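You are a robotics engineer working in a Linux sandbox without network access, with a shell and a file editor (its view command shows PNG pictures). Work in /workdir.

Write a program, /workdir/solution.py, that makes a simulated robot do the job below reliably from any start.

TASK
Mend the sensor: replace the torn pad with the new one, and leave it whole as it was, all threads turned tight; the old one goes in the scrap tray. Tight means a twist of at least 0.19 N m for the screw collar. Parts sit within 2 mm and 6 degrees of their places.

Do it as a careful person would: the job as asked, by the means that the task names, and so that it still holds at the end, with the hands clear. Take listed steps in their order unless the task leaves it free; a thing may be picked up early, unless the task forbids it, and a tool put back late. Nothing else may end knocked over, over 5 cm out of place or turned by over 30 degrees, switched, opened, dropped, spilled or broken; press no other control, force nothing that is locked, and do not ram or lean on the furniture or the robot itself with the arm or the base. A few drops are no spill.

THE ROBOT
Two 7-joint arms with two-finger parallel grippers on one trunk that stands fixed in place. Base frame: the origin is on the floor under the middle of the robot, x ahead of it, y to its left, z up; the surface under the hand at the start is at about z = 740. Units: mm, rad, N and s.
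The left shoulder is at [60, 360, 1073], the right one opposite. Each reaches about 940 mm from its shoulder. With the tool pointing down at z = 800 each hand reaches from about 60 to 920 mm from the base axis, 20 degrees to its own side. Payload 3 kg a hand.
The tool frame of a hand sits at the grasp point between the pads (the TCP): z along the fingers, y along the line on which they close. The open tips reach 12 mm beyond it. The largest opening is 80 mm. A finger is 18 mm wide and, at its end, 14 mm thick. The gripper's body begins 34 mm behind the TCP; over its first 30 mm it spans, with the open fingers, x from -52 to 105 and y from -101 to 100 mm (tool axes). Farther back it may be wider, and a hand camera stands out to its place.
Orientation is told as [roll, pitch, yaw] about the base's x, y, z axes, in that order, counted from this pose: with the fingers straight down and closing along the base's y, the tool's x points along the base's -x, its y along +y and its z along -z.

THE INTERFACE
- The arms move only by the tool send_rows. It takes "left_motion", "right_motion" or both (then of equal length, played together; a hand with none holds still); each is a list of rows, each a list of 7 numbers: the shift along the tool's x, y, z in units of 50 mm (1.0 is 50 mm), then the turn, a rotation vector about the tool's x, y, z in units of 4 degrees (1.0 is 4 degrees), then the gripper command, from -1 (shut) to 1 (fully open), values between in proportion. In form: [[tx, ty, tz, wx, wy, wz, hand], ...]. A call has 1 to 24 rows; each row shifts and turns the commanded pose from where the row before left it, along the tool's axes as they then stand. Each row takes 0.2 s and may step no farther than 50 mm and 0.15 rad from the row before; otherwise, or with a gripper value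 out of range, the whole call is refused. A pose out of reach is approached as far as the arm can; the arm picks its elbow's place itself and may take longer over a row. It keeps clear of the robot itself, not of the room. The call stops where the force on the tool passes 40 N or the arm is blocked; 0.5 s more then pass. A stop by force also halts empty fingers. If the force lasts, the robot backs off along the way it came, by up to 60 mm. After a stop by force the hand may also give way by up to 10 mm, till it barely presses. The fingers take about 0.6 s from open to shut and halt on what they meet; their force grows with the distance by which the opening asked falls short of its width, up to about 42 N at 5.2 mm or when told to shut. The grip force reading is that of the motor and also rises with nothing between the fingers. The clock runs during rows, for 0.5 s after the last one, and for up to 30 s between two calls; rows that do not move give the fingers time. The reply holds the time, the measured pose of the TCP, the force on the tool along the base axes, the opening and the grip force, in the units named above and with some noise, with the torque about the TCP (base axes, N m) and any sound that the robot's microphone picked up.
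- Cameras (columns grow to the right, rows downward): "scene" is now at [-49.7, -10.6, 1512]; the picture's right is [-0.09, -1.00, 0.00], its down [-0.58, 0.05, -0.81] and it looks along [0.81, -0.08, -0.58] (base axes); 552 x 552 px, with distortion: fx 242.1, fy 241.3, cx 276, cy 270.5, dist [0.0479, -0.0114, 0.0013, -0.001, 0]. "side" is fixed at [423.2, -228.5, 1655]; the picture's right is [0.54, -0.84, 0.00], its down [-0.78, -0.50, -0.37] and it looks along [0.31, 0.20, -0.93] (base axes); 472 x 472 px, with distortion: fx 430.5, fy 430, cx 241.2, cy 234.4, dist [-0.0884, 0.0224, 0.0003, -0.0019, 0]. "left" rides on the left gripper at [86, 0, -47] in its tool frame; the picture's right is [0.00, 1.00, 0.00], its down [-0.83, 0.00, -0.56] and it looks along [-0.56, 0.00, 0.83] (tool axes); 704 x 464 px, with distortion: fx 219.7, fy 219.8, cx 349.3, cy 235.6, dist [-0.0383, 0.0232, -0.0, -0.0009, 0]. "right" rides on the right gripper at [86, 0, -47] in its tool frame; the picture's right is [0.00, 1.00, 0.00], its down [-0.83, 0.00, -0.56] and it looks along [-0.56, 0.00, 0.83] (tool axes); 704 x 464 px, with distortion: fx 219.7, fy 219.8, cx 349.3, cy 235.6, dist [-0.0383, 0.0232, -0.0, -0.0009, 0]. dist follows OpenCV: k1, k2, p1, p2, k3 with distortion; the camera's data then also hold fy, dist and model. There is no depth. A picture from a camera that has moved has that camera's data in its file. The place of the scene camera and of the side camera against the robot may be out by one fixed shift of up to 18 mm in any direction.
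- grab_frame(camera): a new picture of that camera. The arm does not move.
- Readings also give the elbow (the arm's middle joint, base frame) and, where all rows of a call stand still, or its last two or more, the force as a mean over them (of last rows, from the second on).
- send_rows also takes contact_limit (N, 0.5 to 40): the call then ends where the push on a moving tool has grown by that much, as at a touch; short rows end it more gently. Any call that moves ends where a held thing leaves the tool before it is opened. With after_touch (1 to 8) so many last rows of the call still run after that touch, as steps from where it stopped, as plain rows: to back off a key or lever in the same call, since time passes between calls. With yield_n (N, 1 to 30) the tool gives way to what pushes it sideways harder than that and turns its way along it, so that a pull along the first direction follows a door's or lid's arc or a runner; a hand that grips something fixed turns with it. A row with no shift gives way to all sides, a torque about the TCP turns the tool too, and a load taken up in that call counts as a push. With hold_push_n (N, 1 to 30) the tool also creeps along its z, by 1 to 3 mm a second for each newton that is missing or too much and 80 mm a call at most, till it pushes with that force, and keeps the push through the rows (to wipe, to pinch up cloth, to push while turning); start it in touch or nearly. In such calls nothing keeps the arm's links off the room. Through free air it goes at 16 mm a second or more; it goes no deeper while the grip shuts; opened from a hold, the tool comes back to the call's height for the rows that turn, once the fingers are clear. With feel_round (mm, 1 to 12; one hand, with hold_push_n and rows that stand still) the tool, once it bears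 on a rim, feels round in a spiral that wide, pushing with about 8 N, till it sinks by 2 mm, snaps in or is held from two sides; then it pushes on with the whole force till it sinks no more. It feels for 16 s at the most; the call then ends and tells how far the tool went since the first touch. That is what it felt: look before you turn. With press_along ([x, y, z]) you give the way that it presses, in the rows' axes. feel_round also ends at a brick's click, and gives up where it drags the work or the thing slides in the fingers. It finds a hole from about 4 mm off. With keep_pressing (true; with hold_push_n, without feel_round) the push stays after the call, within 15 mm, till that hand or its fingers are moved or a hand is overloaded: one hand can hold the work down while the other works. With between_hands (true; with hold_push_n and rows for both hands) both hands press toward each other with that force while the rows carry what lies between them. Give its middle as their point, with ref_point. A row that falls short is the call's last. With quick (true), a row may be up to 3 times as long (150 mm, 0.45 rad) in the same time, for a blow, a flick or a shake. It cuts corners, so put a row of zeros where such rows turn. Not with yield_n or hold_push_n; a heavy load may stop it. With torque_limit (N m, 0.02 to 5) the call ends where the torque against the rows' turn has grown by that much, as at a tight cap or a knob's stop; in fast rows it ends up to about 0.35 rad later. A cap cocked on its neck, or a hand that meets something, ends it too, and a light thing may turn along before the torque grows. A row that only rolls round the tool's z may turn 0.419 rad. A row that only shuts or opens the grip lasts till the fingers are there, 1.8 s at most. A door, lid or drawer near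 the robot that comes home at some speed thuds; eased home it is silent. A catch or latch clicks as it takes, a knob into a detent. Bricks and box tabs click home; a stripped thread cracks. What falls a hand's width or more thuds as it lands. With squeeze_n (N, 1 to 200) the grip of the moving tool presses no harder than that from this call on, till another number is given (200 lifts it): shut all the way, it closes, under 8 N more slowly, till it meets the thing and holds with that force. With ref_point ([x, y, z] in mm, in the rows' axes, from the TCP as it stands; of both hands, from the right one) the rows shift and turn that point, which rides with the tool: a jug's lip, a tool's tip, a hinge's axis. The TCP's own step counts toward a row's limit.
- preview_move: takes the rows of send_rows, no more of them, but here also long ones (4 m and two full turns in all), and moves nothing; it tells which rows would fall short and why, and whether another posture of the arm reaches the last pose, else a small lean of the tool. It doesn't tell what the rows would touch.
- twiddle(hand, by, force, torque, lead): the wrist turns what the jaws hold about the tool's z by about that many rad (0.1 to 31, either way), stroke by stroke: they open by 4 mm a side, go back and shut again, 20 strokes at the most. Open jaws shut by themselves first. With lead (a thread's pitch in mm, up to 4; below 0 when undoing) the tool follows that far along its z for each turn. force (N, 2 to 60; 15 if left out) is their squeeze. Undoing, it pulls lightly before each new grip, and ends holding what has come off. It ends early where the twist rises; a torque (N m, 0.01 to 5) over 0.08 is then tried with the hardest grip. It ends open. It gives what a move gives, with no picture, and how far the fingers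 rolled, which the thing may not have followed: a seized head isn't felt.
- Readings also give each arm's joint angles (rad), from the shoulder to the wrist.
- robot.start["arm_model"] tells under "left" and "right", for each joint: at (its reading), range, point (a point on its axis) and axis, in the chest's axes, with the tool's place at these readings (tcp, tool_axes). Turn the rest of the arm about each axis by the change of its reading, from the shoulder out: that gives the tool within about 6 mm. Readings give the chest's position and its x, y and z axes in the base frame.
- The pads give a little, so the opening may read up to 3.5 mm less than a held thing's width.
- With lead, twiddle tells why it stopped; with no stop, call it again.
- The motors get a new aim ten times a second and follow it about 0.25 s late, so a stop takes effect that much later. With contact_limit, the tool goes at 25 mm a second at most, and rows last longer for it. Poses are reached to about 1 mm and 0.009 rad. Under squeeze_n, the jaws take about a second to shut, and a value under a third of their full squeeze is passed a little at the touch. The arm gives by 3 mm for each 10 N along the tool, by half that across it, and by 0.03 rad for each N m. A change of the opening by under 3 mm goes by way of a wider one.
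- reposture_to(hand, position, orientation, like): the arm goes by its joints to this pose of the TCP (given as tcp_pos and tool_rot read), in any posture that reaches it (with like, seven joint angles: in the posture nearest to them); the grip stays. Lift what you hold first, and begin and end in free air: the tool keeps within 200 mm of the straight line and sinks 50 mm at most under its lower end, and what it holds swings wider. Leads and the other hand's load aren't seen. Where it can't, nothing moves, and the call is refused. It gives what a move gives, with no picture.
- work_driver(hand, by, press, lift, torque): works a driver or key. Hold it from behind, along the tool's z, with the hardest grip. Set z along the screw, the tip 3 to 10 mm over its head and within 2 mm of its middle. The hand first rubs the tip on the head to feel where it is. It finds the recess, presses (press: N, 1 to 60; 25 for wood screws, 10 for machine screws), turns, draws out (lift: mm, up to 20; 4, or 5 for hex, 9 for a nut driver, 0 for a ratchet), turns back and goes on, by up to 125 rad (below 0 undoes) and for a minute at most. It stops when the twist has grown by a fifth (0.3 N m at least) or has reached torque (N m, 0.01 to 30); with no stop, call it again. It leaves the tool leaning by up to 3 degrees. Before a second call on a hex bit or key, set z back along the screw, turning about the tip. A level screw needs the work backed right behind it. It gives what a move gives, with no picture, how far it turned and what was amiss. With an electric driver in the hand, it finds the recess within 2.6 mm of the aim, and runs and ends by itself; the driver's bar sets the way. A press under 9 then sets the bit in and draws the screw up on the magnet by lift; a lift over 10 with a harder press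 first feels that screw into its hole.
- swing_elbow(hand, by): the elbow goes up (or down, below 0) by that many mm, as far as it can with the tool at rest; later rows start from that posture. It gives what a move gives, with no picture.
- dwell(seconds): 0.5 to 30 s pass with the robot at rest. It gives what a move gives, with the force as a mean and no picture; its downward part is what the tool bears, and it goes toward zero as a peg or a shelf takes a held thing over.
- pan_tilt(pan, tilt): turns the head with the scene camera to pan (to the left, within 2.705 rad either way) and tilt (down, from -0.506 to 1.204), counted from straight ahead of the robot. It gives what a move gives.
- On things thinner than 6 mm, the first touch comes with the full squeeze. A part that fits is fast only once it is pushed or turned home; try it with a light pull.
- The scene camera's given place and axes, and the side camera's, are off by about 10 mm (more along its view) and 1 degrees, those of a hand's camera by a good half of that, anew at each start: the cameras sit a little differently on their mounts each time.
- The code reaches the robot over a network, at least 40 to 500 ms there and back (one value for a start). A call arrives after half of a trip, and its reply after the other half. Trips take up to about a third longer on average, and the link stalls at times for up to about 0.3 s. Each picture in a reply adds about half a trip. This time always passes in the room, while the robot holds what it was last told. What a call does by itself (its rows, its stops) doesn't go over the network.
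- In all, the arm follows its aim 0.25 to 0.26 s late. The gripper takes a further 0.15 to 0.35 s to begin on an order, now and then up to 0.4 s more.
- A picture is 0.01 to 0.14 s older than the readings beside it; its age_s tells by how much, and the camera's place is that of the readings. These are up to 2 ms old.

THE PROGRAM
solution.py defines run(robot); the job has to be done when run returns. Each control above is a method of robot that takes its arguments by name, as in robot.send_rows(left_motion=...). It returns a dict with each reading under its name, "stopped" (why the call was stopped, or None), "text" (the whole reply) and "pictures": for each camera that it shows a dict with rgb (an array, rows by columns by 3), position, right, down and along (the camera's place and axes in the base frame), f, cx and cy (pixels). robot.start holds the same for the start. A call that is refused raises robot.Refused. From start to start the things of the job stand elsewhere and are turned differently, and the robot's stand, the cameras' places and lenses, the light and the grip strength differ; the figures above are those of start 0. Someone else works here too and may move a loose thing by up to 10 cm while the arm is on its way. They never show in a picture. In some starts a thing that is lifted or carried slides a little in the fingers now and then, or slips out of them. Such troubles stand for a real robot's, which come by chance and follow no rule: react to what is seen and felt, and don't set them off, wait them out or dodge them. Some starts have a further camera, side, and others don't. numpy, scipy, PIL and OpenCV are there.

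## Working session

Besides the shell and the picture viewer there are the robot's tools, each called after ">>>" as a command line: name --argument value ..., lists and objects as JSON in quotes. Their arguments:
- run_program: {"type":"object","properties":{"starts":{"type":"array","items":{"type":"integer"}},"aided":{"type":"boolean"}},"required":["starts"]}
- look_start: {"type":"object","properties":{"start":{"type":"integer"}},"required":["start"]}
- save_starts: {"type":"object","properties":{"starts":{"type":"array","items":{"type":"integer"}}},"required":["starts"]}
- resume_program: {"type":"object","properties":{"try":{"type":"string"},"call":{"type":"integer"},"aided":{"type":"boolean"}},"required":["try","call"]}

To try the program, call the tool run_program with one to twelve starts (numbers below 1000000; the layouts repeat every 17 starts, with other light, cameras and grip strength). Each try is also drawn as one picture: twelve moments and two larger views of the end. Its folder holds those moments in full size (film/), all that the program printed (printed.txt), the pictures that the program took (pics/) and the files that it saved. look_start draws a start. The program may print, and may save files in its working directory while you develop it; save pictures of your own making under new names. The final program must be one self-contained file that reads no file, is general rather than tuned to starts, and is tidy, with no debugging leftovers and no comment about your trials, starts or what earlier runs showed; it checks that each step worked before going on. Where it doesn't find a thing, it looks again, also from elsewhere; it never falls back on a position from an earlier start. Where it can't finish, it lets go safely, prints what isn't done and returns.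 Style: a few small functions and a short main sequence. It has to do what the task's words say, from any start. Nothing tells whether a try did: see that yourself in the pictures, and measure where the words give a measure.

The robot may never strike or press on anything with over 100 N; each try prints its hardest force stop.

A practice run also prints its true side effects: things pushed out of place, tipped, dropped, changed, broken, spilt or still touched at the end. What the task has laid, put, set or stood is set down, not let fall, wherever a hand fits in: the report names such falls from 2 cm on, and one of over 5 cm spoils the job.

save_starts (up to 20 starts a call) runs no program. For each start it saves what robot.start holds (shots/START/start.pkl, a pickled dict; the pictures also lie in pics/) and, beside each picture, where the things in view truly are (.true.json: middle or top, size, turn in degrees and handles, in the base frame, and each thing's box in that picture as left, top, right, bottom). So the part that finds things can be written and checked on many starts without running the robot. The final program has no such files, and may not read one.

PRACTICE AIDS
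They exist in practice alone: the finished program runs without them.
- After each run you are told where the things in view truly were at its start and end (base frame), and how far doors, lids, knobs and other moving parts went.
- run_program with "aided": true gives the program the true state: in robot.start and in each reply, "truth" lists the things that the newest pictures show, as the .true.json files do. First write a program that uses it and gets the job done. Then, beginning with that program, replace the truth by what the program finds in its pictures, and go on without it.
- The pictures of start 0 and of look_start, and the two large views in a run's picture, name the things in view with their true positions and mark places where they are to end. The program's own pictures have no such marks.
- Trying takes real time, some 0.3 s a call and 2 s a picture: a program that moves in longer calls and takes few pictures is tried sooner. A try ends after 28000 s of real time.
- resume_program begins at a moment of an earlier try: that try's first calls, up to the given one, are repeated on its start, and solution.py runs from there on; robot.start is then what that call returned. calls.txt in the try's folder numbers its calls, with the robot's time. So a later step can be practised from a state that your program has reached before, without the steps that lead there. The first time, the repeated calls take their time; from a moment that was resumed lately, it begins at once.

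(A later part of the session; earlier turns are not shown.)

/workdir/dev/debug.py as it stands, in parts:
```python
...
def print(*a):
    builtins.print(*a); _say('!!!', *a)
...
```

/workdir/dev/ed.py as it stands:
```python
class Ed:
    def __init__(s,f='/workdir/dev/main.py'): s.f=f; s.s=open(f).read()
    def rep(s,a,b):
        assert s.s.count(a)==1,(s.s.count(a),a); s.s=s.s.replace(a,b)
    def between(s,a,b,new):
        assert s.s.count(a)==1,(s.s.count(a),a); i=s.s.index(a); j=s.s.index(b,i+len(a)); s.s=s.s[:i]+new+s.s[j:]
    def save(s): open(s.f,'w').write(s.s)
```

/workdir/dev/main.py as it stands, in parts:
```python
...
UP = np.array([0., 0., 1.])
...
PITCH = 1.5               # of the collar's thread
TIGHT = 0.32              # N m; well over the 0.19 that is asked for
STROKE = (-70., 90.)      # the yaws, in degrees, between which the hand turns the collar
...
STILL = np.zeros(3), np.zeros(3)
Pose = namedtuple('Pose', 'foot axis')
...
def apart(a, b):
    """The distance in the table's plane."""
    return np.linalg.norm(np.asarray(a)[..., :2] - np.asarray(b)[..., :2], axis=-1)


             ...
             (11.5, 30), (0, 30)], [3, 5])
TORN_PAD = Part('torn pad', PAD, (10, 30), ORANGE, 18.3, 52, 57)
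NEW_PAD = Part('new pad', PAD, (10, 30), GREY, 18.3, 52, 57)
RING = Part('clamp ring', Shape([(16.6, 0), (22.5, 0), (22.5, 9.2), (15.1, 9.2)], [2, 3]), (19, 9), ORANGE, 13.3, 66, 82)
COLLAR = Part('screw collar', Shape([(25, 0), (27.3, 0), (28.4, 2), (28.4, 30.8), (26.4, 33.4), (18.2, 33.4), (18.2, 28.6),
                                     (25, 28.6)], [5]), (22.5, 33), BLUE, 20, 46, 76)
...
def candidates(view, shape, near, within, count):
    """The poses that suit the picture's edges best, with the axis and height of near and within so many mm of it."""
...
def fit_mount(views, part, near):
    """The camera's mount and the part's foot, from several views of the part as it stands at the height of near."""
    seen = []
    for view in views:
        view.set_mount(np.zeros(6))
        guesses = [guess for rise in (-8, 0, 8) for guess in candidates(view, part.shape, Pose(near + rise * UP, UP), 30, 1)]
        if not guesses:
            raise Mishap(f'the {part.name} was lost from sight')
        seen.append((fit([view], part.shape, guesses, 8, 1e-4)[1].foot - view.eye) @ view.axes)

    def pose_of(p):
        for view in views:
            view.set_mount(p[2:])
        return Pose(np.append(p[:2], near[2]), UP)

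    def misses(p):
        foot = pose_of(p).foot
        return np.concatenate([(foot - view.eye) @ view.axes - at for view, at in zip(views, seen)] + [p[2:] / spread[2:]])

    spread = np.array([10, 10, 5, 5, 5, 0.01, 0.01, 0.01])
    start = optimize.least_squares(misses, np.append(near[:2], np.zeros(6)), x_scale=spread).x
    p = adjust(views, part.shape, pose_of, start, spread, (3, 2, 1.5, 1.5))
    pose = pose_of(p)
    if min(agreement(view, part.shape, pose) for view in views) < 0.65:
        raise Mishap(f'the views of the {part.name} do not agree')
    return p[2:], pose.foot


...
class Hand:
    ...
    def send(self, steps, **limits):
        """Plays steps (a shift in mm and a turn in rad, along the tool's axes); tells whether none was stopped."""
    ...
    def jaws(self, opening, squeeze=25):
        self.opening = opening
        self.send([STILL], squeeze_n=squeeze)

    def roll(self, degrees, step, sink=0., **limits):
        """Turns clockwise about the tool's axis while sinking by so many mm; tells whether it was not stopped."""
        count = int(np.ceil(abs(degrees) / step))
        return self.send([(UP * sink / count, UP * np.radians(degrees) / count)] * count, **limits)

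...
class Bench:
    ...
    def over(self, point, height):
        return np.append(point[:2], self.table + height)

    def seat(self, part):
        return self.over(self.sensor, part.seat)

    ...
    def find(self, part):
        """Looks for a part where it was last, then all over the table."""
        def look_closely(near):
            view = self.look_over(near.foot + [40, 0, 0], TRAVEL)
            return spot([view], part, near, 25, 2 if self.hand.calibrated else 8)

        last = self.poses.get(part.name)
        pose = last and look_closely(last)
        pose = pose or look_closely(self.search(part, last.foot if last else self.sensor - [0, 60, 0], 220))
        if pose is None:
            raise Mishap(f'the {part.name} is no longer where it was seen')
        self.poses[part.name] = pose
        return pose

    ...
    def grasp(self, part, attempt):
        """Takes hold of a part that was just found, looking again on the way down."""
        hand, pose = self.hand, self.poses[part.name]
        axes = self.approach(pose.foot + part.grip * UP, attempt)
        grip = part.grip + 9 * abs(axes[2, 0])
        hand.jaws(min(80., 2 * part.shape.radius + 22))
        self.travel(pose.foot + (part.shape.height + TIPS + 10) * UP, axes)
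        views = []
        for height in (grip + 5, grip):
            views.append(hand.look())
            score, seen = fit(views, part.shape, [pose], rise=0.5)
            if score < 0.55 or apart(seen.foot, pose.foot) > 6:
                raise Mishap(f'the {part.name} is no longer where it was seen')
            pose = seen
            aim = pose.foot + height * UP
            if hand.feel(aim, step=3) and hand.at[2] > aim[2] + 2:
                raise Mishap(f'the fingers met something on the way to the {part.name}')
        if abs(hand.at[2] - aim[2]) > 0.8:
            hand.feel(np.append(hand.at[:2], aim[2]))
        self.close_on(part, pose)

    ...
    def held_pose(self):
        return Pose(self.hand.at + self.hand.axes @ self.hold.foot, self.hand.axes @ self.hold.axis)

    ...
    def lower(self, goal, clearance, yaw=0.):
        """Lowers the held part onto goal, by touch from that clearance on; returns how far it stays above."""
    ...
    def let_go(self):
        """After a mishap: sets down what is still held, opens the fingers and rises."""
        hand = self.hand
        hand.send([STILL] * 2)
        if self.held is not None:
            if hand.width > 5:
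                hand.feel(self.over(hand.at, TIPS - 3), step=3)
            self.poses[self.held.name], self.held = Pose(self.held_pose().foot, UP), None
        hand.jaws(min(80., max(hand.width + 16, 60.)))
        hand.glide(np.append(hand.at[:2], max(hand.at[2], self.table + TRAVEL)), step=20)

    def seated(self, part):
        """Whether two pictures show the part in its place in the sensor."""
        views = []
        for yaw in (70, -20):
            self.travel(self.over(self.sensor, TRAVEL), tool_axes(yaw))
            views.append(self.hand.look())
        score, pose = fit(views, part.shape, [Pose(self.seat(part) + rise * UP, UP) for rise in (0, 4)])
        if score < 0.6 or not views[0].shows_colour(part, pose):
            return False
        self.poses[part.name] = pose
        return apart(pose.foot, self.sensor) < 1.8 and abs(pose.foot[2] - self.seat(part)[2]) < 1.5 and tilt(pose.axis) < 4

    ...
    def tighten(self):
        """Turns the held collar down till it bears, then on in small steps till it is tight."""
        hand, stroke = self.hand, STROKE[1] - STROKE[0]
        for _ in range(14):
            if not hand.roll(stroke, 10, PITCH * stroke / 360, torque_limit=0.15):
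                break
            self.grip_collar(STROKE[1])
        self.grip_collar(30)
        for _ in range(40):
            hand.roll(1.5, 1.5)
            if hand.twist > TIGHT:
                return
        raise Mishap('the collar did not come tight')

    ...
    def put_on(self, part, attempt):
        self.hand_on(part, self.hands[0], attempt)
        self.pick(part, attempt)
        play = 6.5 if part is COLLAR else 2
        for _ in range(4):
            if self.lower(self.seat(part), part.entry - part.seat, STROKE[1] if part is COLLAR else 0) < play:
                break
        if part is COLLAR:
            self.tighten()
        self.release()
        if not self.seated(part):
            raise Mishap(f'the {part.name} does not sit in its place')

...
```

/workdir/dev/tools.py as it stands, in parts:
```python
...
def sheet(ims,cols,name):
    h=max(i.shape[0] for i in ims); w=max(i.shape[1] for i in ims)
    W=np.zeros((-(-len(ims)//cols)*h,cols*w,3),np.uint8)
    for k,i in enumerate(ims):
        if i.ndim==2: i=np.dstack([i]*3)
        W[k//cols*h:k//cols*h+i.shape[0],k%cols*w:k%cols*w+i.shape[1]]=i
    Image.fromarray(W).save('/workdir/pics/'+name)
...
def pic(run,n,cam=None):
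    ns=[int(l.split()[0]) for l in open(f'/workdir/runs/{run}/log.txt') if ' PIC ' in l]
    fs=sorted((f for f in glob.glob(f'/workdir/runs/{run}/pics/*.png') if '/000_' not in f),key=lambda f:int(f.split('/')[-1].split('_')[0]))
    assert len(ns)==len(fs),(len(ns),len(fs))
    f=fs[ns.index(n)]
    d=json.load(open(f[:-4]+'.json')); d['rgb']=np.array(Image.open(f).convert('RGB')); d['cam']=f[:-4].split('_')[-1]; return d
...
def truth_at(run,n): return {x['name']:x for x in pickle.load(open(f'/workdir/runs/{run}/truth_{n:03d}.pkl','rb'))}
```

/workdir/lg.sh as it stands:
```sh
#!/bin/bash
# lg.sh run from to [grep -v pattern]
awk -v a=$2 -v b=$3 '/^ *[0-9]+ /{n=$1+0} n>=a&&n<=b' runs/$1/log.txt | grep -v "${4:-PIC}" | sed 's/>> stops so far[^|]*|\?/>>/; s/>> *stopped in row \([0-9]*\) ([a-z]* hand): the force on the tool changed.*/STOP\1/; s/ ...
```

View /workdir/runs/015_start7/film.png

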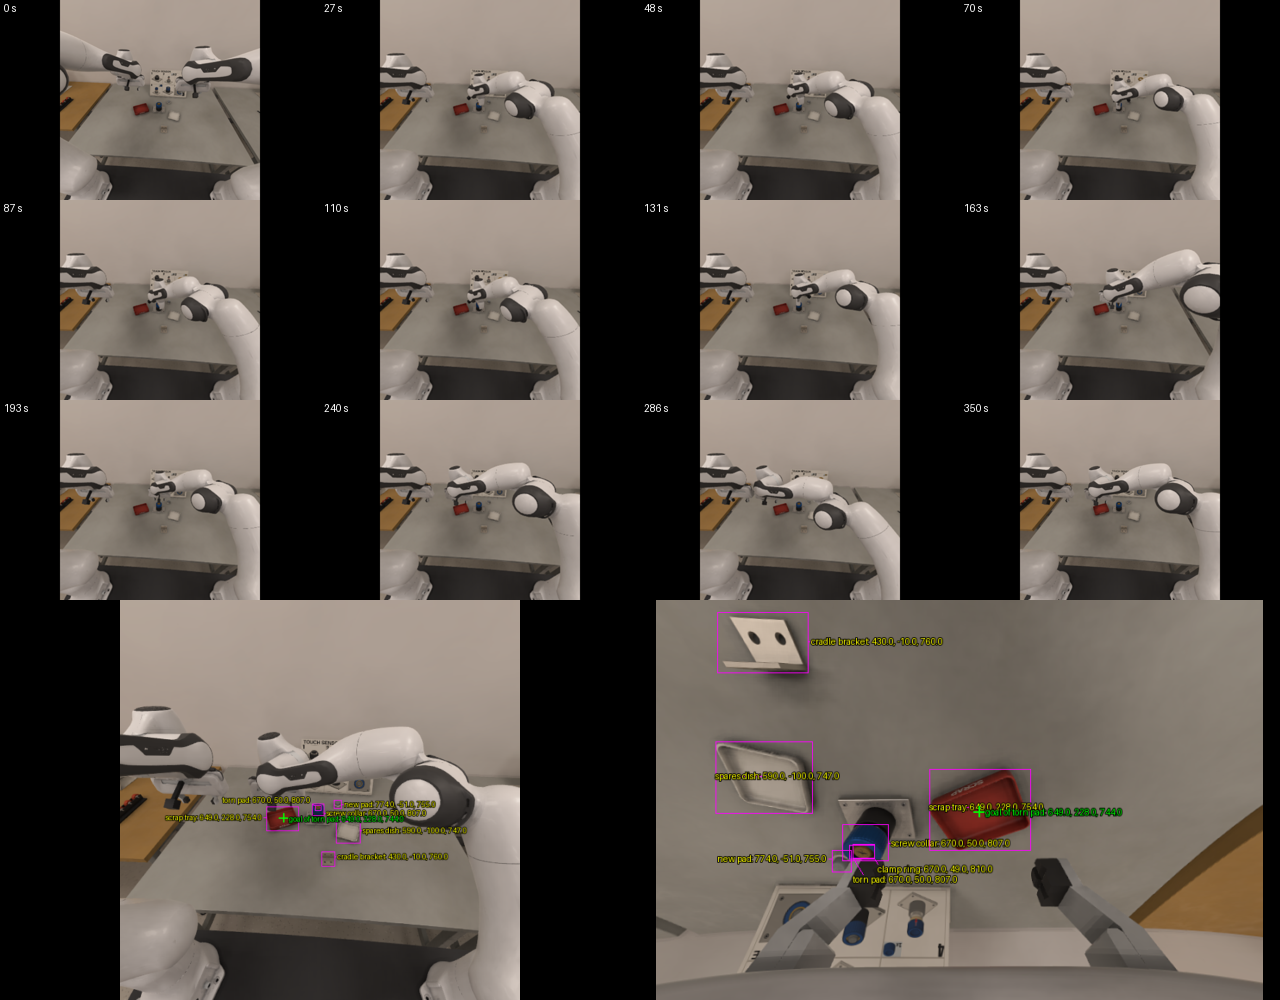

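```bash
cd /workdir && python3 -c "
import sys; sys.path.insert(0,'dev')
from tools import *
for k,v in truth_at('015_start7',3).items(): print(v)
"; grep -l "left the tool" runs/*/log.txt runs/*/calls.txt; cat runs/015_start7/calls.txt | sed -n 66,74p | cut -c1-200
```

```text
{'name': 'new pad', 'centre': [774.0, -51.0, 755.0], 'size': [38.0, 38.0, 30.0], 'yaw': -140.0, 'tilt': 0, 'foot_top_z': [740.0, 770.0]}
{'name': 'clamp ring', 'centre': [670.0, 50.0, 810.0], 'size': [45.0, 45.0, 9.0], 'yaw': -90.0, 'tilt': 0, 'foot_top_z': [806.0, 815.0]}
{'name': 'screw collar', 'centre': [670.0, 50.0, 802.0], 'size': [58.0, 58.0, 33.0], 'yaw': -90.0, 'tilt': 0, 'foot_top_z': [786.0, 819.0]}
{'name': 'torn pad', 'centre': [670.0, 50.0, 807.0], 'size': [38.0, 38.0, 30.0], 'yaw': -90.0, 'tilt': 0, 'foot_top_z': [792.0, 822.0]}
{'name': 'scrap', 'top': [649.0, 228.0, 744.0], 'size': [134.0, 104.0], 'yaw': -64.0}
{'name': 'spares dish', 'centre': [590.0, -100.0, 747.0], 'size': [100.0, 100.0, 14.0], 'yaw': -105.0, 'tilt': 0, 'foot_top_z': [740.0, 754.0]}
{'name': 'cradle bracket', 'centre': [430.0, -10.0, 760.0], 'size': [50.0, 40.0, 40.0], 'yaw': 91.0, 'tilt': 0, 'foot_top_z': [740.0, 780.0]}
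{'name': 'scrap tray', 'centre': [649.0, 228.0, 754.0], 'size': [140.0, 110.0, 28.0], 'yaw': -64.0, 'tilt': 0, 'foot_top_z': [740.0, 768.0]}
{'name': 'touch sensor leaflet', 'centre': [973.0, -41.0, 873.0], 'size': [420.0, 193.0, 265.0], 'yaw': -91.0, 'tilt': 0, 'foot_top_z': [740.0, 1005.0]}
runs/007_start0/log.txt
runs/013_start0/log.txt
runs/015_start2/log.txt
runs/015_start7/log.txt
66 123.1 s send_rows
67 125.5 s send_rows
68 127.3 s send_rows
69 131.1 s send_rows
70 132.3 s send_rows
71 133.9 s send_rows
72 135.3 s send_rows
73 138.9 s send_rows
74 139.1 s grab_frame
```

```bash
cd /workdir && for r in runs/015_*; do echo $r $(grep 'fit_mount' $r/log.txt | tail -n +2 | sed 's/ *= fit_mount//' | awk -F']' '{print $1"]"}' | tr -d ' '); done; for r in runs/015_*; do echo $r $(grep 'tighten>roll' $r/log.txt | tail -16 | sed 's/.* T\([-0-9.]*\) .*/\1/'); done
```

```text
runs/015_start0 [1.23068,-2.32759,-8.96385,-0.00114,-0.00856,-0.00721] [-1.11205,3.38107,8.23281,-0.00503,0.00282,0.00425]
runs/015_start1 [-3.74169,1.85907,-9.99887,-0.00297,0.00155,0.00097] [-5.359,-0.7086,-5.1114,-0.01043,-0.00095,0.00337]
runs/015_start10 [-0.80397,-0.07972,0.66782,0.0019,-0.00546,-0.01014] [-5.437,3.19405,-1.3542,-0.01813,0.00171,0.00737]
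runs/015_start12 [-3.078,2.24339,-3.11686,0.00121,-0.00693,-0.00544] [-1.73507,-6.13955,-3.61017,0.00148,0.00206,0.00297]
runs/015_start16 [2.73318,-1.52261,6.55458,0.0108,0.00436,0.00171] [-0.9648,-2.51732,-4.35161,-0.0129,0.00351,0.0061]
runs/015_start2 [-6.51182,-4.71017,0.89505,0.00416,-0.00141,0.00118] [-0.78572,3.03819,-16.1327,0.00024,-0.0023,-0.00311]
runs/015_start3 [-1.95606,4.27647,2.04553,-0.00894,-0.00255,0.00564] [3.64723,2.48066,1.02593,-0.00697,0.00112,-0.00103]
runs/015_start4 [-5.90382,1.87915,-11.11235,-0.01295,-0.00127,-0.01207] [1.98668,-5.26615,-4.48428,-0.01757,0.00373,0.0026]
runs/015_start5 [-3.33627,-4.22338,2.51554,0.00791,0.00108,0.00644]
runs/015_start7 [-0.66687,3.39832,-4.02636,-0.00188,-0.00095,0.00411]
runs/015_start8 [4.95574,-3.65885,-1.14701,0.00487,-0.00443,-0.00815]
runs/015_start9 [0.11674,3.66468,3.79677,-0.00749,-0.0055,0.00144]
runs/015_start0 -0.04 -0.03 0.0 -0.06 0.01 0.0 -0.05 0.23 0.21 0.22 0.29 0.28 0.26 0.35
runs/015_start1 -0.02 0.04 0.04 0.03 -0.02 -0.05 -0.18 0.16 0.21 0.2 0.26 0.2 0.31 0.32 0.35
runs/015_start10 0.02 -0.04 -0.01 -0.03 0.03 -0.06 -0.03 0.21 0.23 0.27 0.29 0.26 0.3 0.32 0.3 0.33
runs/015_start12 -0.02 -0.01 -0.03 -0.05 0.03 -0.01 -0.1 0.23 0.24 0.28 0.26 0.28 0.34
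runs/015_start16 -0.03 -0.04 -0.05 0.02 -0.04 -0.02 -0.12 0.22 0.26 0.22 0.28 0.27 0.27 0.29 0.35
runs/015_start2 0.02 -0.05 0.04 0.04 0.0 0.0 -0.04 -0.08 0.24 0.22 0.21 0.24 0.26 0.29 0.34
runs/015_start3 0.07 0.05 -0.03 -0.06 -0.04 -0.01 -0.11 0.2 0.21 0.29 0.29 0.24 0.31 0.27 0.31 0.39
runs/015_start4 -0.03 0.02 0.0 -0.07 0.18 0.21 0.29 0.2 0.28 0.28 0.29 0.26 0.21 0.31 0.3 0.39
runs/015_start5 -0.02 -0.03 -0.06 0.05 -0.02 0.0 -0.11 0.24 0.23 0.24 0.27 0.29 0.32 0.32 0.33
runs/015_start7
runs/015_start8 -0.05 0.05 -0.07 -0.05 -0.01 -0.16 0.21 0.24 0.27 0.27 0.27 0.31 0.31 0.32 0.3 0.39
runs/015_start9 0.04 0.0 -0.03 -0.06 -0.04 0.0 -0.04 0.18 0.23 0.27 0.2 0.27 0.33
```

```bash
cd /workdir && for r in runs/015_*; do echo $r $(grep '= lower' $r/log.txt | awk '{print $3}'); done; ./lg.sh 015_start2 286 330 | grep -v '= fit' | cut -c1-150
```

```text
runs/015_start0 -0.2 -0.3 0.5 1.5 3.1 0.1 -0.6 3.9
runs/015_start1 0.5 -0.1 1.0 1.3 1.0 0.3 5.2
runs/015_start10 -0.2 0.1 0.8 0.9 3.9 -0.0 -0.3 11.0 4.5
runs/015_start12 0.4 0.0 1.0 2.1 4.1 4.0 2.0 1.8 -0.4 4.9
runs/015_start16 -0.3 -0.2 0.6 2.6 1.1 -0.2 4.8
runs/015_start2 -0.2 -0.2 -0.4 0.2 0.9 0.1 11.2 10.6 10.8 10.7
runs/015_start3 0.3 0.5 1.5 1.6 0.4 0.2 5.1
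runs/015_start4 0.0 -0.0 0.3 1.3 -0.5 0.1 5.0
runs/015_start5 -0.0 -0.3 0.7 0.3 -0.5 4.5
runs/015_start7
runs/015_start8 -0.0 -0.5 0.7 0.3 -0.0 28.7 10.3 4.4
runs/015_start9 -0.2 0.6 1.4 -0.2 0.7 -0.4 5.5
   * screw collar[646,-51,857]t0
     = look_at_hold [0.3,-0.2,20.1] [0.4,-0.2]
287 440s put_on>lower>go R[769.3,-49.9,859.7] r[-0.5,0.6,89.8] F[-1,0,1] T0.0 w57.5 
   * screw collar[769,-49,856]t1
288 441s put_on>lower>go R[769.2,-50.1,852] r[-0.3,0.6,90.1] F[0,1,-0] T0.02 w57.5 
   * screw collar[769,-50,849]t0
   * screw collar[770,-50,849]t0
     = look_at_hold [0.6,-0.1,19.7] [0.6,-0]
290 443s put_on>lower>go R[769.3,-49.6,844.2] r[-0.3,0.5,90.1] F[1,0,-1] T0.0 w57.5 
   * screw collar[769,-50,841]t0
291 445s put_on>lower>feel R[769.3,-49.9,838.2] r[-0.3,0.6,90.1] F[-0,0,-1] T0.0 w57.5 
   * screw collar[769,-50,835]t0
292 447s put_on>lower>feel R[769.4,-49.9,831.2] r[-0.3,0.6,90.1] F[-0,-0,-0] T0.0 w57.5 
   * screw collar[770,-50,828]t0
293 449s put_on>lower>feel R[769.7,-50,823.9] r[-0.3,0.6,90.1] F[-1,-1,-1] T-0.02 w57.5 
   * screw collar[770,-50,821]t0
294 451s put_on>lower>feel R[769.3,-49.2,818.1] r[-0.3,0.6,90.1] F[0,-1,-1] T0.01 w57.5 
   * screw collar[769,-49,815]t0
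295 453s put_on>lower>feel R[769.5,-49,816.6] r[-0.3,0.6,90.1] F[0,0,-0] T-0.01 w57.5 STOP4
   * screw collar[770,-49,813]t0
     = lower 11.2
296 454s put_on>lower>go R[768.9,-50.5,851] r[-0.3,0.5,90.1] F[0,-1,-1] T-0.01 w57.5 
   * screw collar[769,-50,848]t0
     = look_at_hold [0.5,0.2,20] [0.4,-0.1]
298 456s put_on>lower>go R[770,-50.3,844.9] r[-0.3,0.6,90.1] F[-0,0,-1] T0.01 w57.5 
   * screw collar[770,-50,842]t0
299 458s put_on>lower>feel R[769.9,-49.6,838.9] r[-0.3,0.6,90.1] F[0,0,-0] T-0.01 w57.5 
   * screw collar[770,-49,836]t0
300 460s put_on>lower>feel R[770.1,-49.9,831.5] r[-0.3,0.6,90.1] F[1,0,-1] T-0.01 w57.5 
   * screw collar[770,-50,828]t0
301 462s put_on>lower>feel R[769.3,-50,824.8] r[-0.3,0.6,90.1] F[-1,-1,-0] T-0.02 w57.5 
   * screw collar[769,-50,822]t0
302 464s put_on>lower>feel R[770.4,-49.3,817.5] r[-0.3,0.6,90.1] F[0,0,-1] T0.03 w57.5 
   * screw collar[770,-49,814]t0
303 465s put_on>lower>feel R[769.4,-49.1,816.3] r[-0.3,0.6,90.1] F[1,1,-0] T0.02 w57.5 STOP4
   * screw collar[769,-49,813]t0
     = lower 10.6
304 466s put_on>lower>go R[770,-50,852.8] r[-0.3,0.6,90.1] F[0,-1,-0] T-0.02 w57.5 
   * screw collar[770,-50,850]t0
     = look_at_hold [0.7,0.1,19.8] [0.4,-0.1]
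306 468s put_on>lower>go R[770.2,-50.3,843.3] r[-0.3,0.6,90.1] F[1,0,-1] T0.02 w57.5 
   * screw collar[770,-50,840]t0
307 470s put_on>lower>feel R[769.3,-49.3,838.5] r[-0.3,0.6,90.1] F[0,0,0] T0.03 w57.5 
   * screw collar[769,-49,835]t0
308 472s put_on>lower>feel R[770.1,-49.8,832] r[-0.3,0.6,90.1] F[-1,0,-1] T-0.03 w57.5 
   * screw collar[770,-49,829]t0
309 474s put_on>lower>feel R[769.9,-49.9,823.7] r[-0.3,0.6,90.1] F[0,0,-1] T0.0 w57.5 
   * screw collar[770,-50,820]t0
310 476s put_on>lower>feel R[769,-49.3,817.9] r[-0.3,0.6,90.1] F[1,-0,1] T-0.01 w57.5 
   * screw collar[769,-49,815]t0
311 478s put_on>lower>feel R[769.6,-49.3,816.3] r[-0.3,0.6,90.1] F[0,-1,-1] T-0.03 w57.5 STOP4
   * screw collar[769,-49,813]t1
     = lower 10.8
312 479s put_on>lower>go R[768.8,-50.9,851.2] r[-0.3,0.6,90.1] F[0,0,-1] T0.0 w57.5 
   * screw collar[769,-51,848]t1
     = look_at_hold [0.8,-0.1,20] [0.2,-0.1]
314 481s put_on>lower>go R[769.5,-49.3,845] r[-0.3,0.6,90.1] F[0,-1,0] T0.02 w57.5 
   * screw collar[769,-49,842]t1
315 483s put_on>lower>feel R[769.7,-48.6,838.4] r[-0.3,0.6,90.1] F[1,-1,-1] T-0.03 w57.5 
   * screw collar[770,-49,835]t1
316 485s put_on>lower>feel R[769.8,-48.9,831.7] r[-0.3,0.6,90.1] F[0,-1,-0] T-0.01 w57.5 
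   * screw collar[770,-49,828]t1
317 487s put_on>lower>feel R[769,-49.9,824.7] r[-0.3,0.6,90.1] F[-0,0,-0] T0.01 w57.5 
   * screw collar[769,-50,822]t1
318 489s put_on>lower>feel R[770,-50,817.6] r[-0.3,0.6,90.1] F[0,0,-1] T-0.01 w57.5 
   * screw collar[770,-50,814]t1
319 491s put_on>lower>feel R[769.4,-48.9,816.4] r[-0.3,0.6,90.1] F[-0,-0,-1] T0.02 w57.5 STOP4
   * screw collar[769,-49,813]t1
     = lower 10.7
320 495s put_on>tighten>roll R[769.4,-49.3,816.5] r[-0.1,-0.6,-69.6] F[-0,1,-1] T0.02 w57.5 
   * screw collar[769,-50,813]t1
321 496s put_on>tighten>grip_collar>jaws R[769.6,-49.4,816.3] r[-0.1,-0.6,-69.9] F[0,-0,-0] T-0.01 w73.7 
   * screw collar[770,-50,807]t0
322 498s put_on>tighten>grip_collar>roll R[769.5,-49.7,816.4] r[-0.2,0.6,90.5] F[-0,-1,0] T0.03 w73.7 
323 499s put_on>tighten>grip_collar>go R[769.4,-50.4,807.4] r[0.1,0,89.5] F[-0,-1,1] T-0.01 w73.7 
324 501s put_on>tighten>grip_collar>close_on>jaws R[769.9,-50.6,807.4] r[0.1,0,89.5] F[4,-0,-1] T-0.03 w57.2 
325 506s put_on>tighten>roll R[769.8,-49.7,806.7] r[0.1,0,-70.4] F[3,3,-2] T-0.05 w57.2 
   * screw collar[770,-50,806]t0
326 508s put_on>tighten>grip_collar>jaws R[769.8,-49.7,805.6] r[0.1,0,-70.4] F[0,-0,-0] T0.0 w74.4 
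327 511s put_on>tighten>grip_collar>roll R[769.2,-50,807.7] r[0,-0.2,90] F[0,-0,-0] T-0.01 w74.4 
328 513s put_on>tighten>grip_collar>close_on>jaws R[770.1,-50.7,807.5] r[0,-0.2,89.9] F[4,1,1] T0.04 w56.8 
329 517s put_on>tighten>roll R[769.8,-49.8,806.9] r[0,0,-70.3] F[3,3,0] T0.04 w56.8 
330 518s put_on>tighten>grip_collar>jaws R[769.7,-50.8,807.9] r[0,0,-70.4] F[0,0,-0] T-0.01 w73.7 
```

```bash
cd /workdir && grep ' PIC ' runs/015_start2/log.txt | awk '{print $1,$3}' | tr '\n' ';' | cut -c1-2600; python3 - <<'E'
import sys; sys.path.insert(0,'dev')
from tools import *
ims=[pic('015_start2',n)['rgb'] for n in (108,136,150,205,218,226)]
sheet(ims,2,'m1.png')
E
```

```text
3 find_sensor>search>views_around>look_over>look;5 find_sensor>search>look;7 find_sensor>calibrate>look_over>look;10 find_sensor>calibrate>look;12 find_sensor>calibrate>look;14 find_sensor>calibrate>look;21 set_aside>find_free_place>views_around>look_over>look;23 set_aside>pick>find>look_closely>look_over>look;67 set_aside>pick>lift>look_at_hold>look;70 set_aside>lower>look_at_hold>look;77 set_aside>find_free_place>views_around>look_over>look;79 set_aside>pick>find>look_closely>look_over>look;83 set_aside>pick>grasp>look;85 set_aside>pick>grasp>look;90 set_aside>pick>lift>look_at_hold>look;93 set_aside>lower>look_at_hold>look;100 scrap>find_tray>views_around>look_over>look;102 scrap>hand_on>set_aside>find_free_place>views_around>look_over>look;104 scrap>hand_on>set_aside>pick>find>look_closely>look_over>look;108 scrap>hand_on>set_aside>pick>grasp>look;110 scrap>hand_on>set_aside>pick>grasp>look;118 scrap>find_tray>views_around>look_over>look;120 scrap>hand_on>set_aside>find_free_place>views_around>look_over>look;122 scrap>hand_on>set_aside>pick>find>look_closely>look_over>look;126 scrap>hand_on>set_aside>pick>grasp>look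;128 scrap>hand_on>set_aside>pick>grasp>look;133 scrap>hand_on>set_aside>pick>lift>look_at_hold>look;136 scrap>hand_on>set_aside>lower>look_at_hold>look;144 scrap>pick>find>look_closely>look_over>look;146 scrap>pick>calibrate>look_over>look;149 scrap>pick>calibrate>look;151 scrap>pick>calibrate>look;153 scrap>pick>calibrate>look;158 scrap>find_tray>views_around>look_over>look;160 scrap>pick>find>look_closely>look_over>look;162 scrap>pick>calibrate>look_over>look;165 scrap>pick>calibrate>look;167 scrap>pick>calibrate>look;169 scrap>pick>calibrate>look;172 scrap>pick>grasp>look;174 scrap>pick>grasp>look;179 scrap>pick>lift>look_at_hold>look;181 scrap>look_over>look;183 scrap>lower>look_at_hold>look;190 scrap>find>look_closely>look_over>look;192 scrap>look_over>look;195 put_on>hand_on>find>search>views_around>look_over>look;197 put_on>hand_on>find>search>look;199 put_on>hand_on>find>look_closely>look_over>look;201 put_on>pick>find>look_closely>look_over>look;205 put_on>pick>grasp>look;207 put_on>pick>grasp>look;216 put_on>pick>find>look_closely>look_over>look;218 put_on>pick>find>search>views_around>look_over>look;220 put_on>pick>find>search>look;222 put_on>pick>find>look_closely>look_over>look;226 put_on>pick>grasp>look;228 put_on>pick>grasp>look;233 put_on>pick>lift>look_at_hold>look;236 put_on>lower>look_at_hold>look;244 put_on>seated>look;246 put_on>seated>look;248 put_on>pick>find>look_closely>look_over>look;252 put_on>pick>grasp>look;25Traceback (most recent call last):
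  File "<stdin>", line 3, in <module>
  File "/workdir/dev/tools.py", line 28, in pic
    f=fs[ns.index(n)]
         ~~~~~~~~^^^
ValueError: 150 is not in list
```

View /workdir/pics/m1.png

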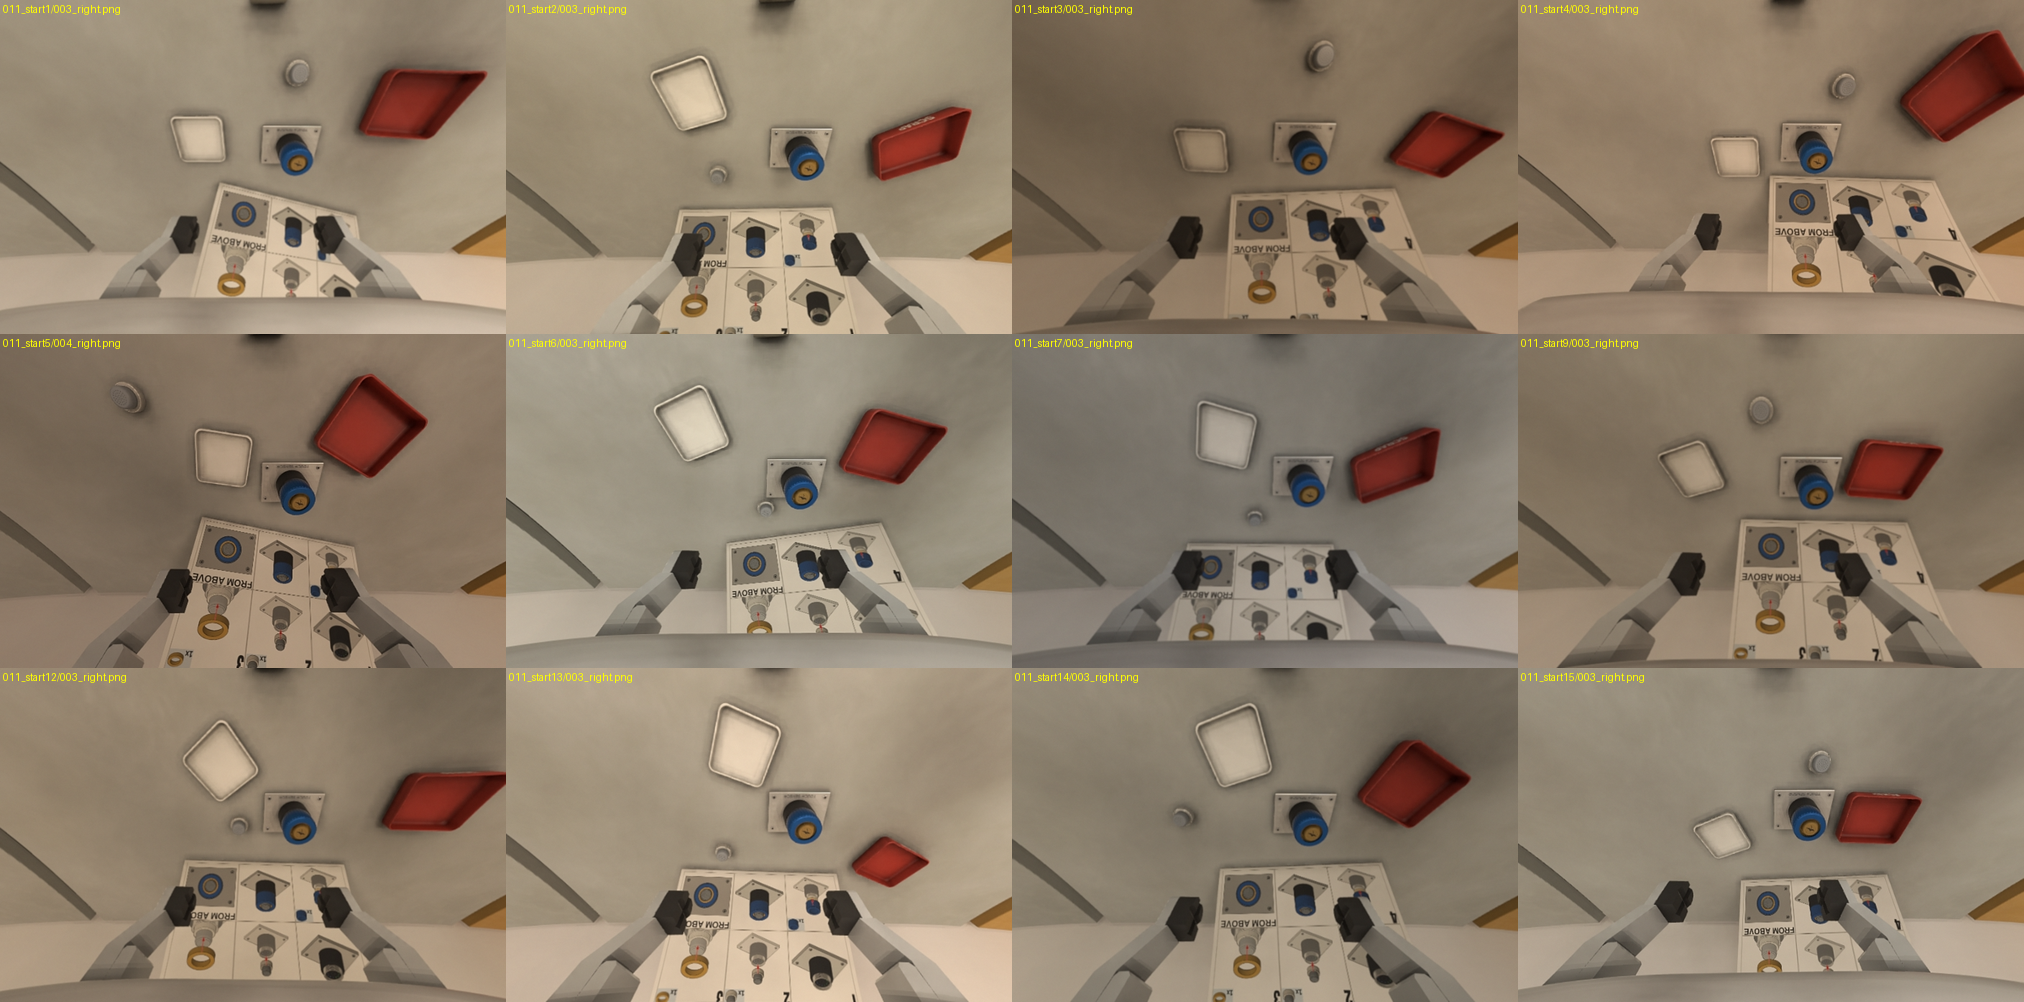

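```bash
cd /workdir && python3 - <<'E'
import sys; sys.path.insert(0,'dev')
from tools import *
ims=[pic('015_start2',n)['rgb'][100:400,180:520] for n in (108,136,149,205,218,226,83,252)]
sheet(ims,4,'m1.png')
E
```

```text
(no output)
```

View /workdir/pics/m1.png

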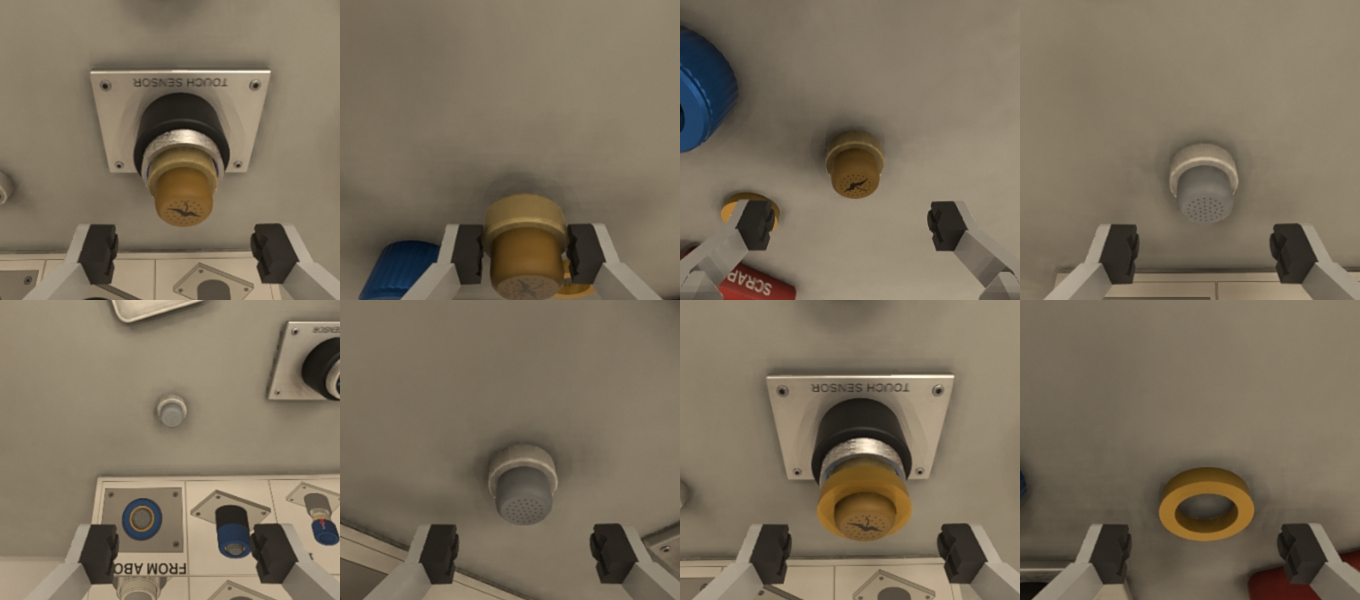

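```bash
cd /workdir && cp dev/main.py dev/main_015.py && python3 - <<'E'
import sys; sys.path.insert(0,'dev')
from ed import Ed
e=Ed()
e.rep("ORANGE, 18.3, 52, 57)","ORANGE, 19, 52, 57)")
e.rep("GREY, 18.3, 52, 57)","GREY, 19, 52, 57)")
e.rep("TIGHT = 0.32 ","TIGHT = 0.3  ")
e.rep("for rise in (-8, 0, 8) for guess in candidates(view, part.shape, Pose(near + rise * UP, UP), 30, 1)]",
      "for rise in range(-20, 21, 8) for guess in candidates(view, part.shape, Pose(near + rise * UP, UP), 30, 1)]")
e.rep("spread = np.array([10, 10, 5, 5, 5, 0.01","spread = np.array([10, 10, 5, 5, 10, 0.01")
e.rep("""        for _ in range(40):
            hand.roll(1.5, 1.5)
            if hand.twist > TIGHT:
                return
""","""        twists = [0, 0]
        for _ in range(40):
            hand.roll(1.5, 1.5)
            twists.append(hand.twist)
            if np.mean(twists[-3:]) > TIGHT:
                return
""")
e.rep("abs(pose.foot[2] - self.seat(part)[2]) < 1.5 and","abs(pose.foot[2] - self.seat(part)[2]) < 2.2 and")
e.rep("""        pose = last and look_closely(last)
""","""        pose = last and look_closely(last)
        if last and not pose:
            pose = look_closely(Pose(self.seat(part) + 2 * UP, UP))
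""")
e.rep("""            pose = seen
            aim =""","""            pose = seen
            if apart(pose.foot, self.sensor) < 4:
                pose.foot[2] = max(pose.foot[2], self.seat(part)[2])
            aim =""")
e.rep("""            self.poses[self.held.name], self.held = Pose(self.held_pose().foot, UP), None
        hand.jaws(min(80., max""","""            foot = self.held_pose().foot
            foot = self.seat(self.held) + 2 * UP if apart(foot, self.sensor) < 20 else self.over(foot, 0)
            self.poses[self.held.name], self.held = Pose(foot, UP), None
        hand.jaws(min(80., max""")
e.rep("""        play = 6.5 if part is COLLAR else 2
        for _ in range(4):
            if self.lower(self.seat(part), part.entry - part.seat, STROKE[1] if part is COLLAR else 0) < play:
                break
""","""        play = 6.5 if part is COLLAR else 2
        for _ in range(3):
            if self.lower(self.seat(part), part.entry - part.seat, STROKE[1] if part is COLLAR else 0) < play:
                break
            self.hand.send([STILL] * 2, hold_push_n=5, feel_round=3)
            if self.held_pose().foot[2] - self.seat(part)[2] < play:
                break
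""")
e.save()
E
cat dev/main.py dev/debug.py > solution.py
```

```text
(no output)
```

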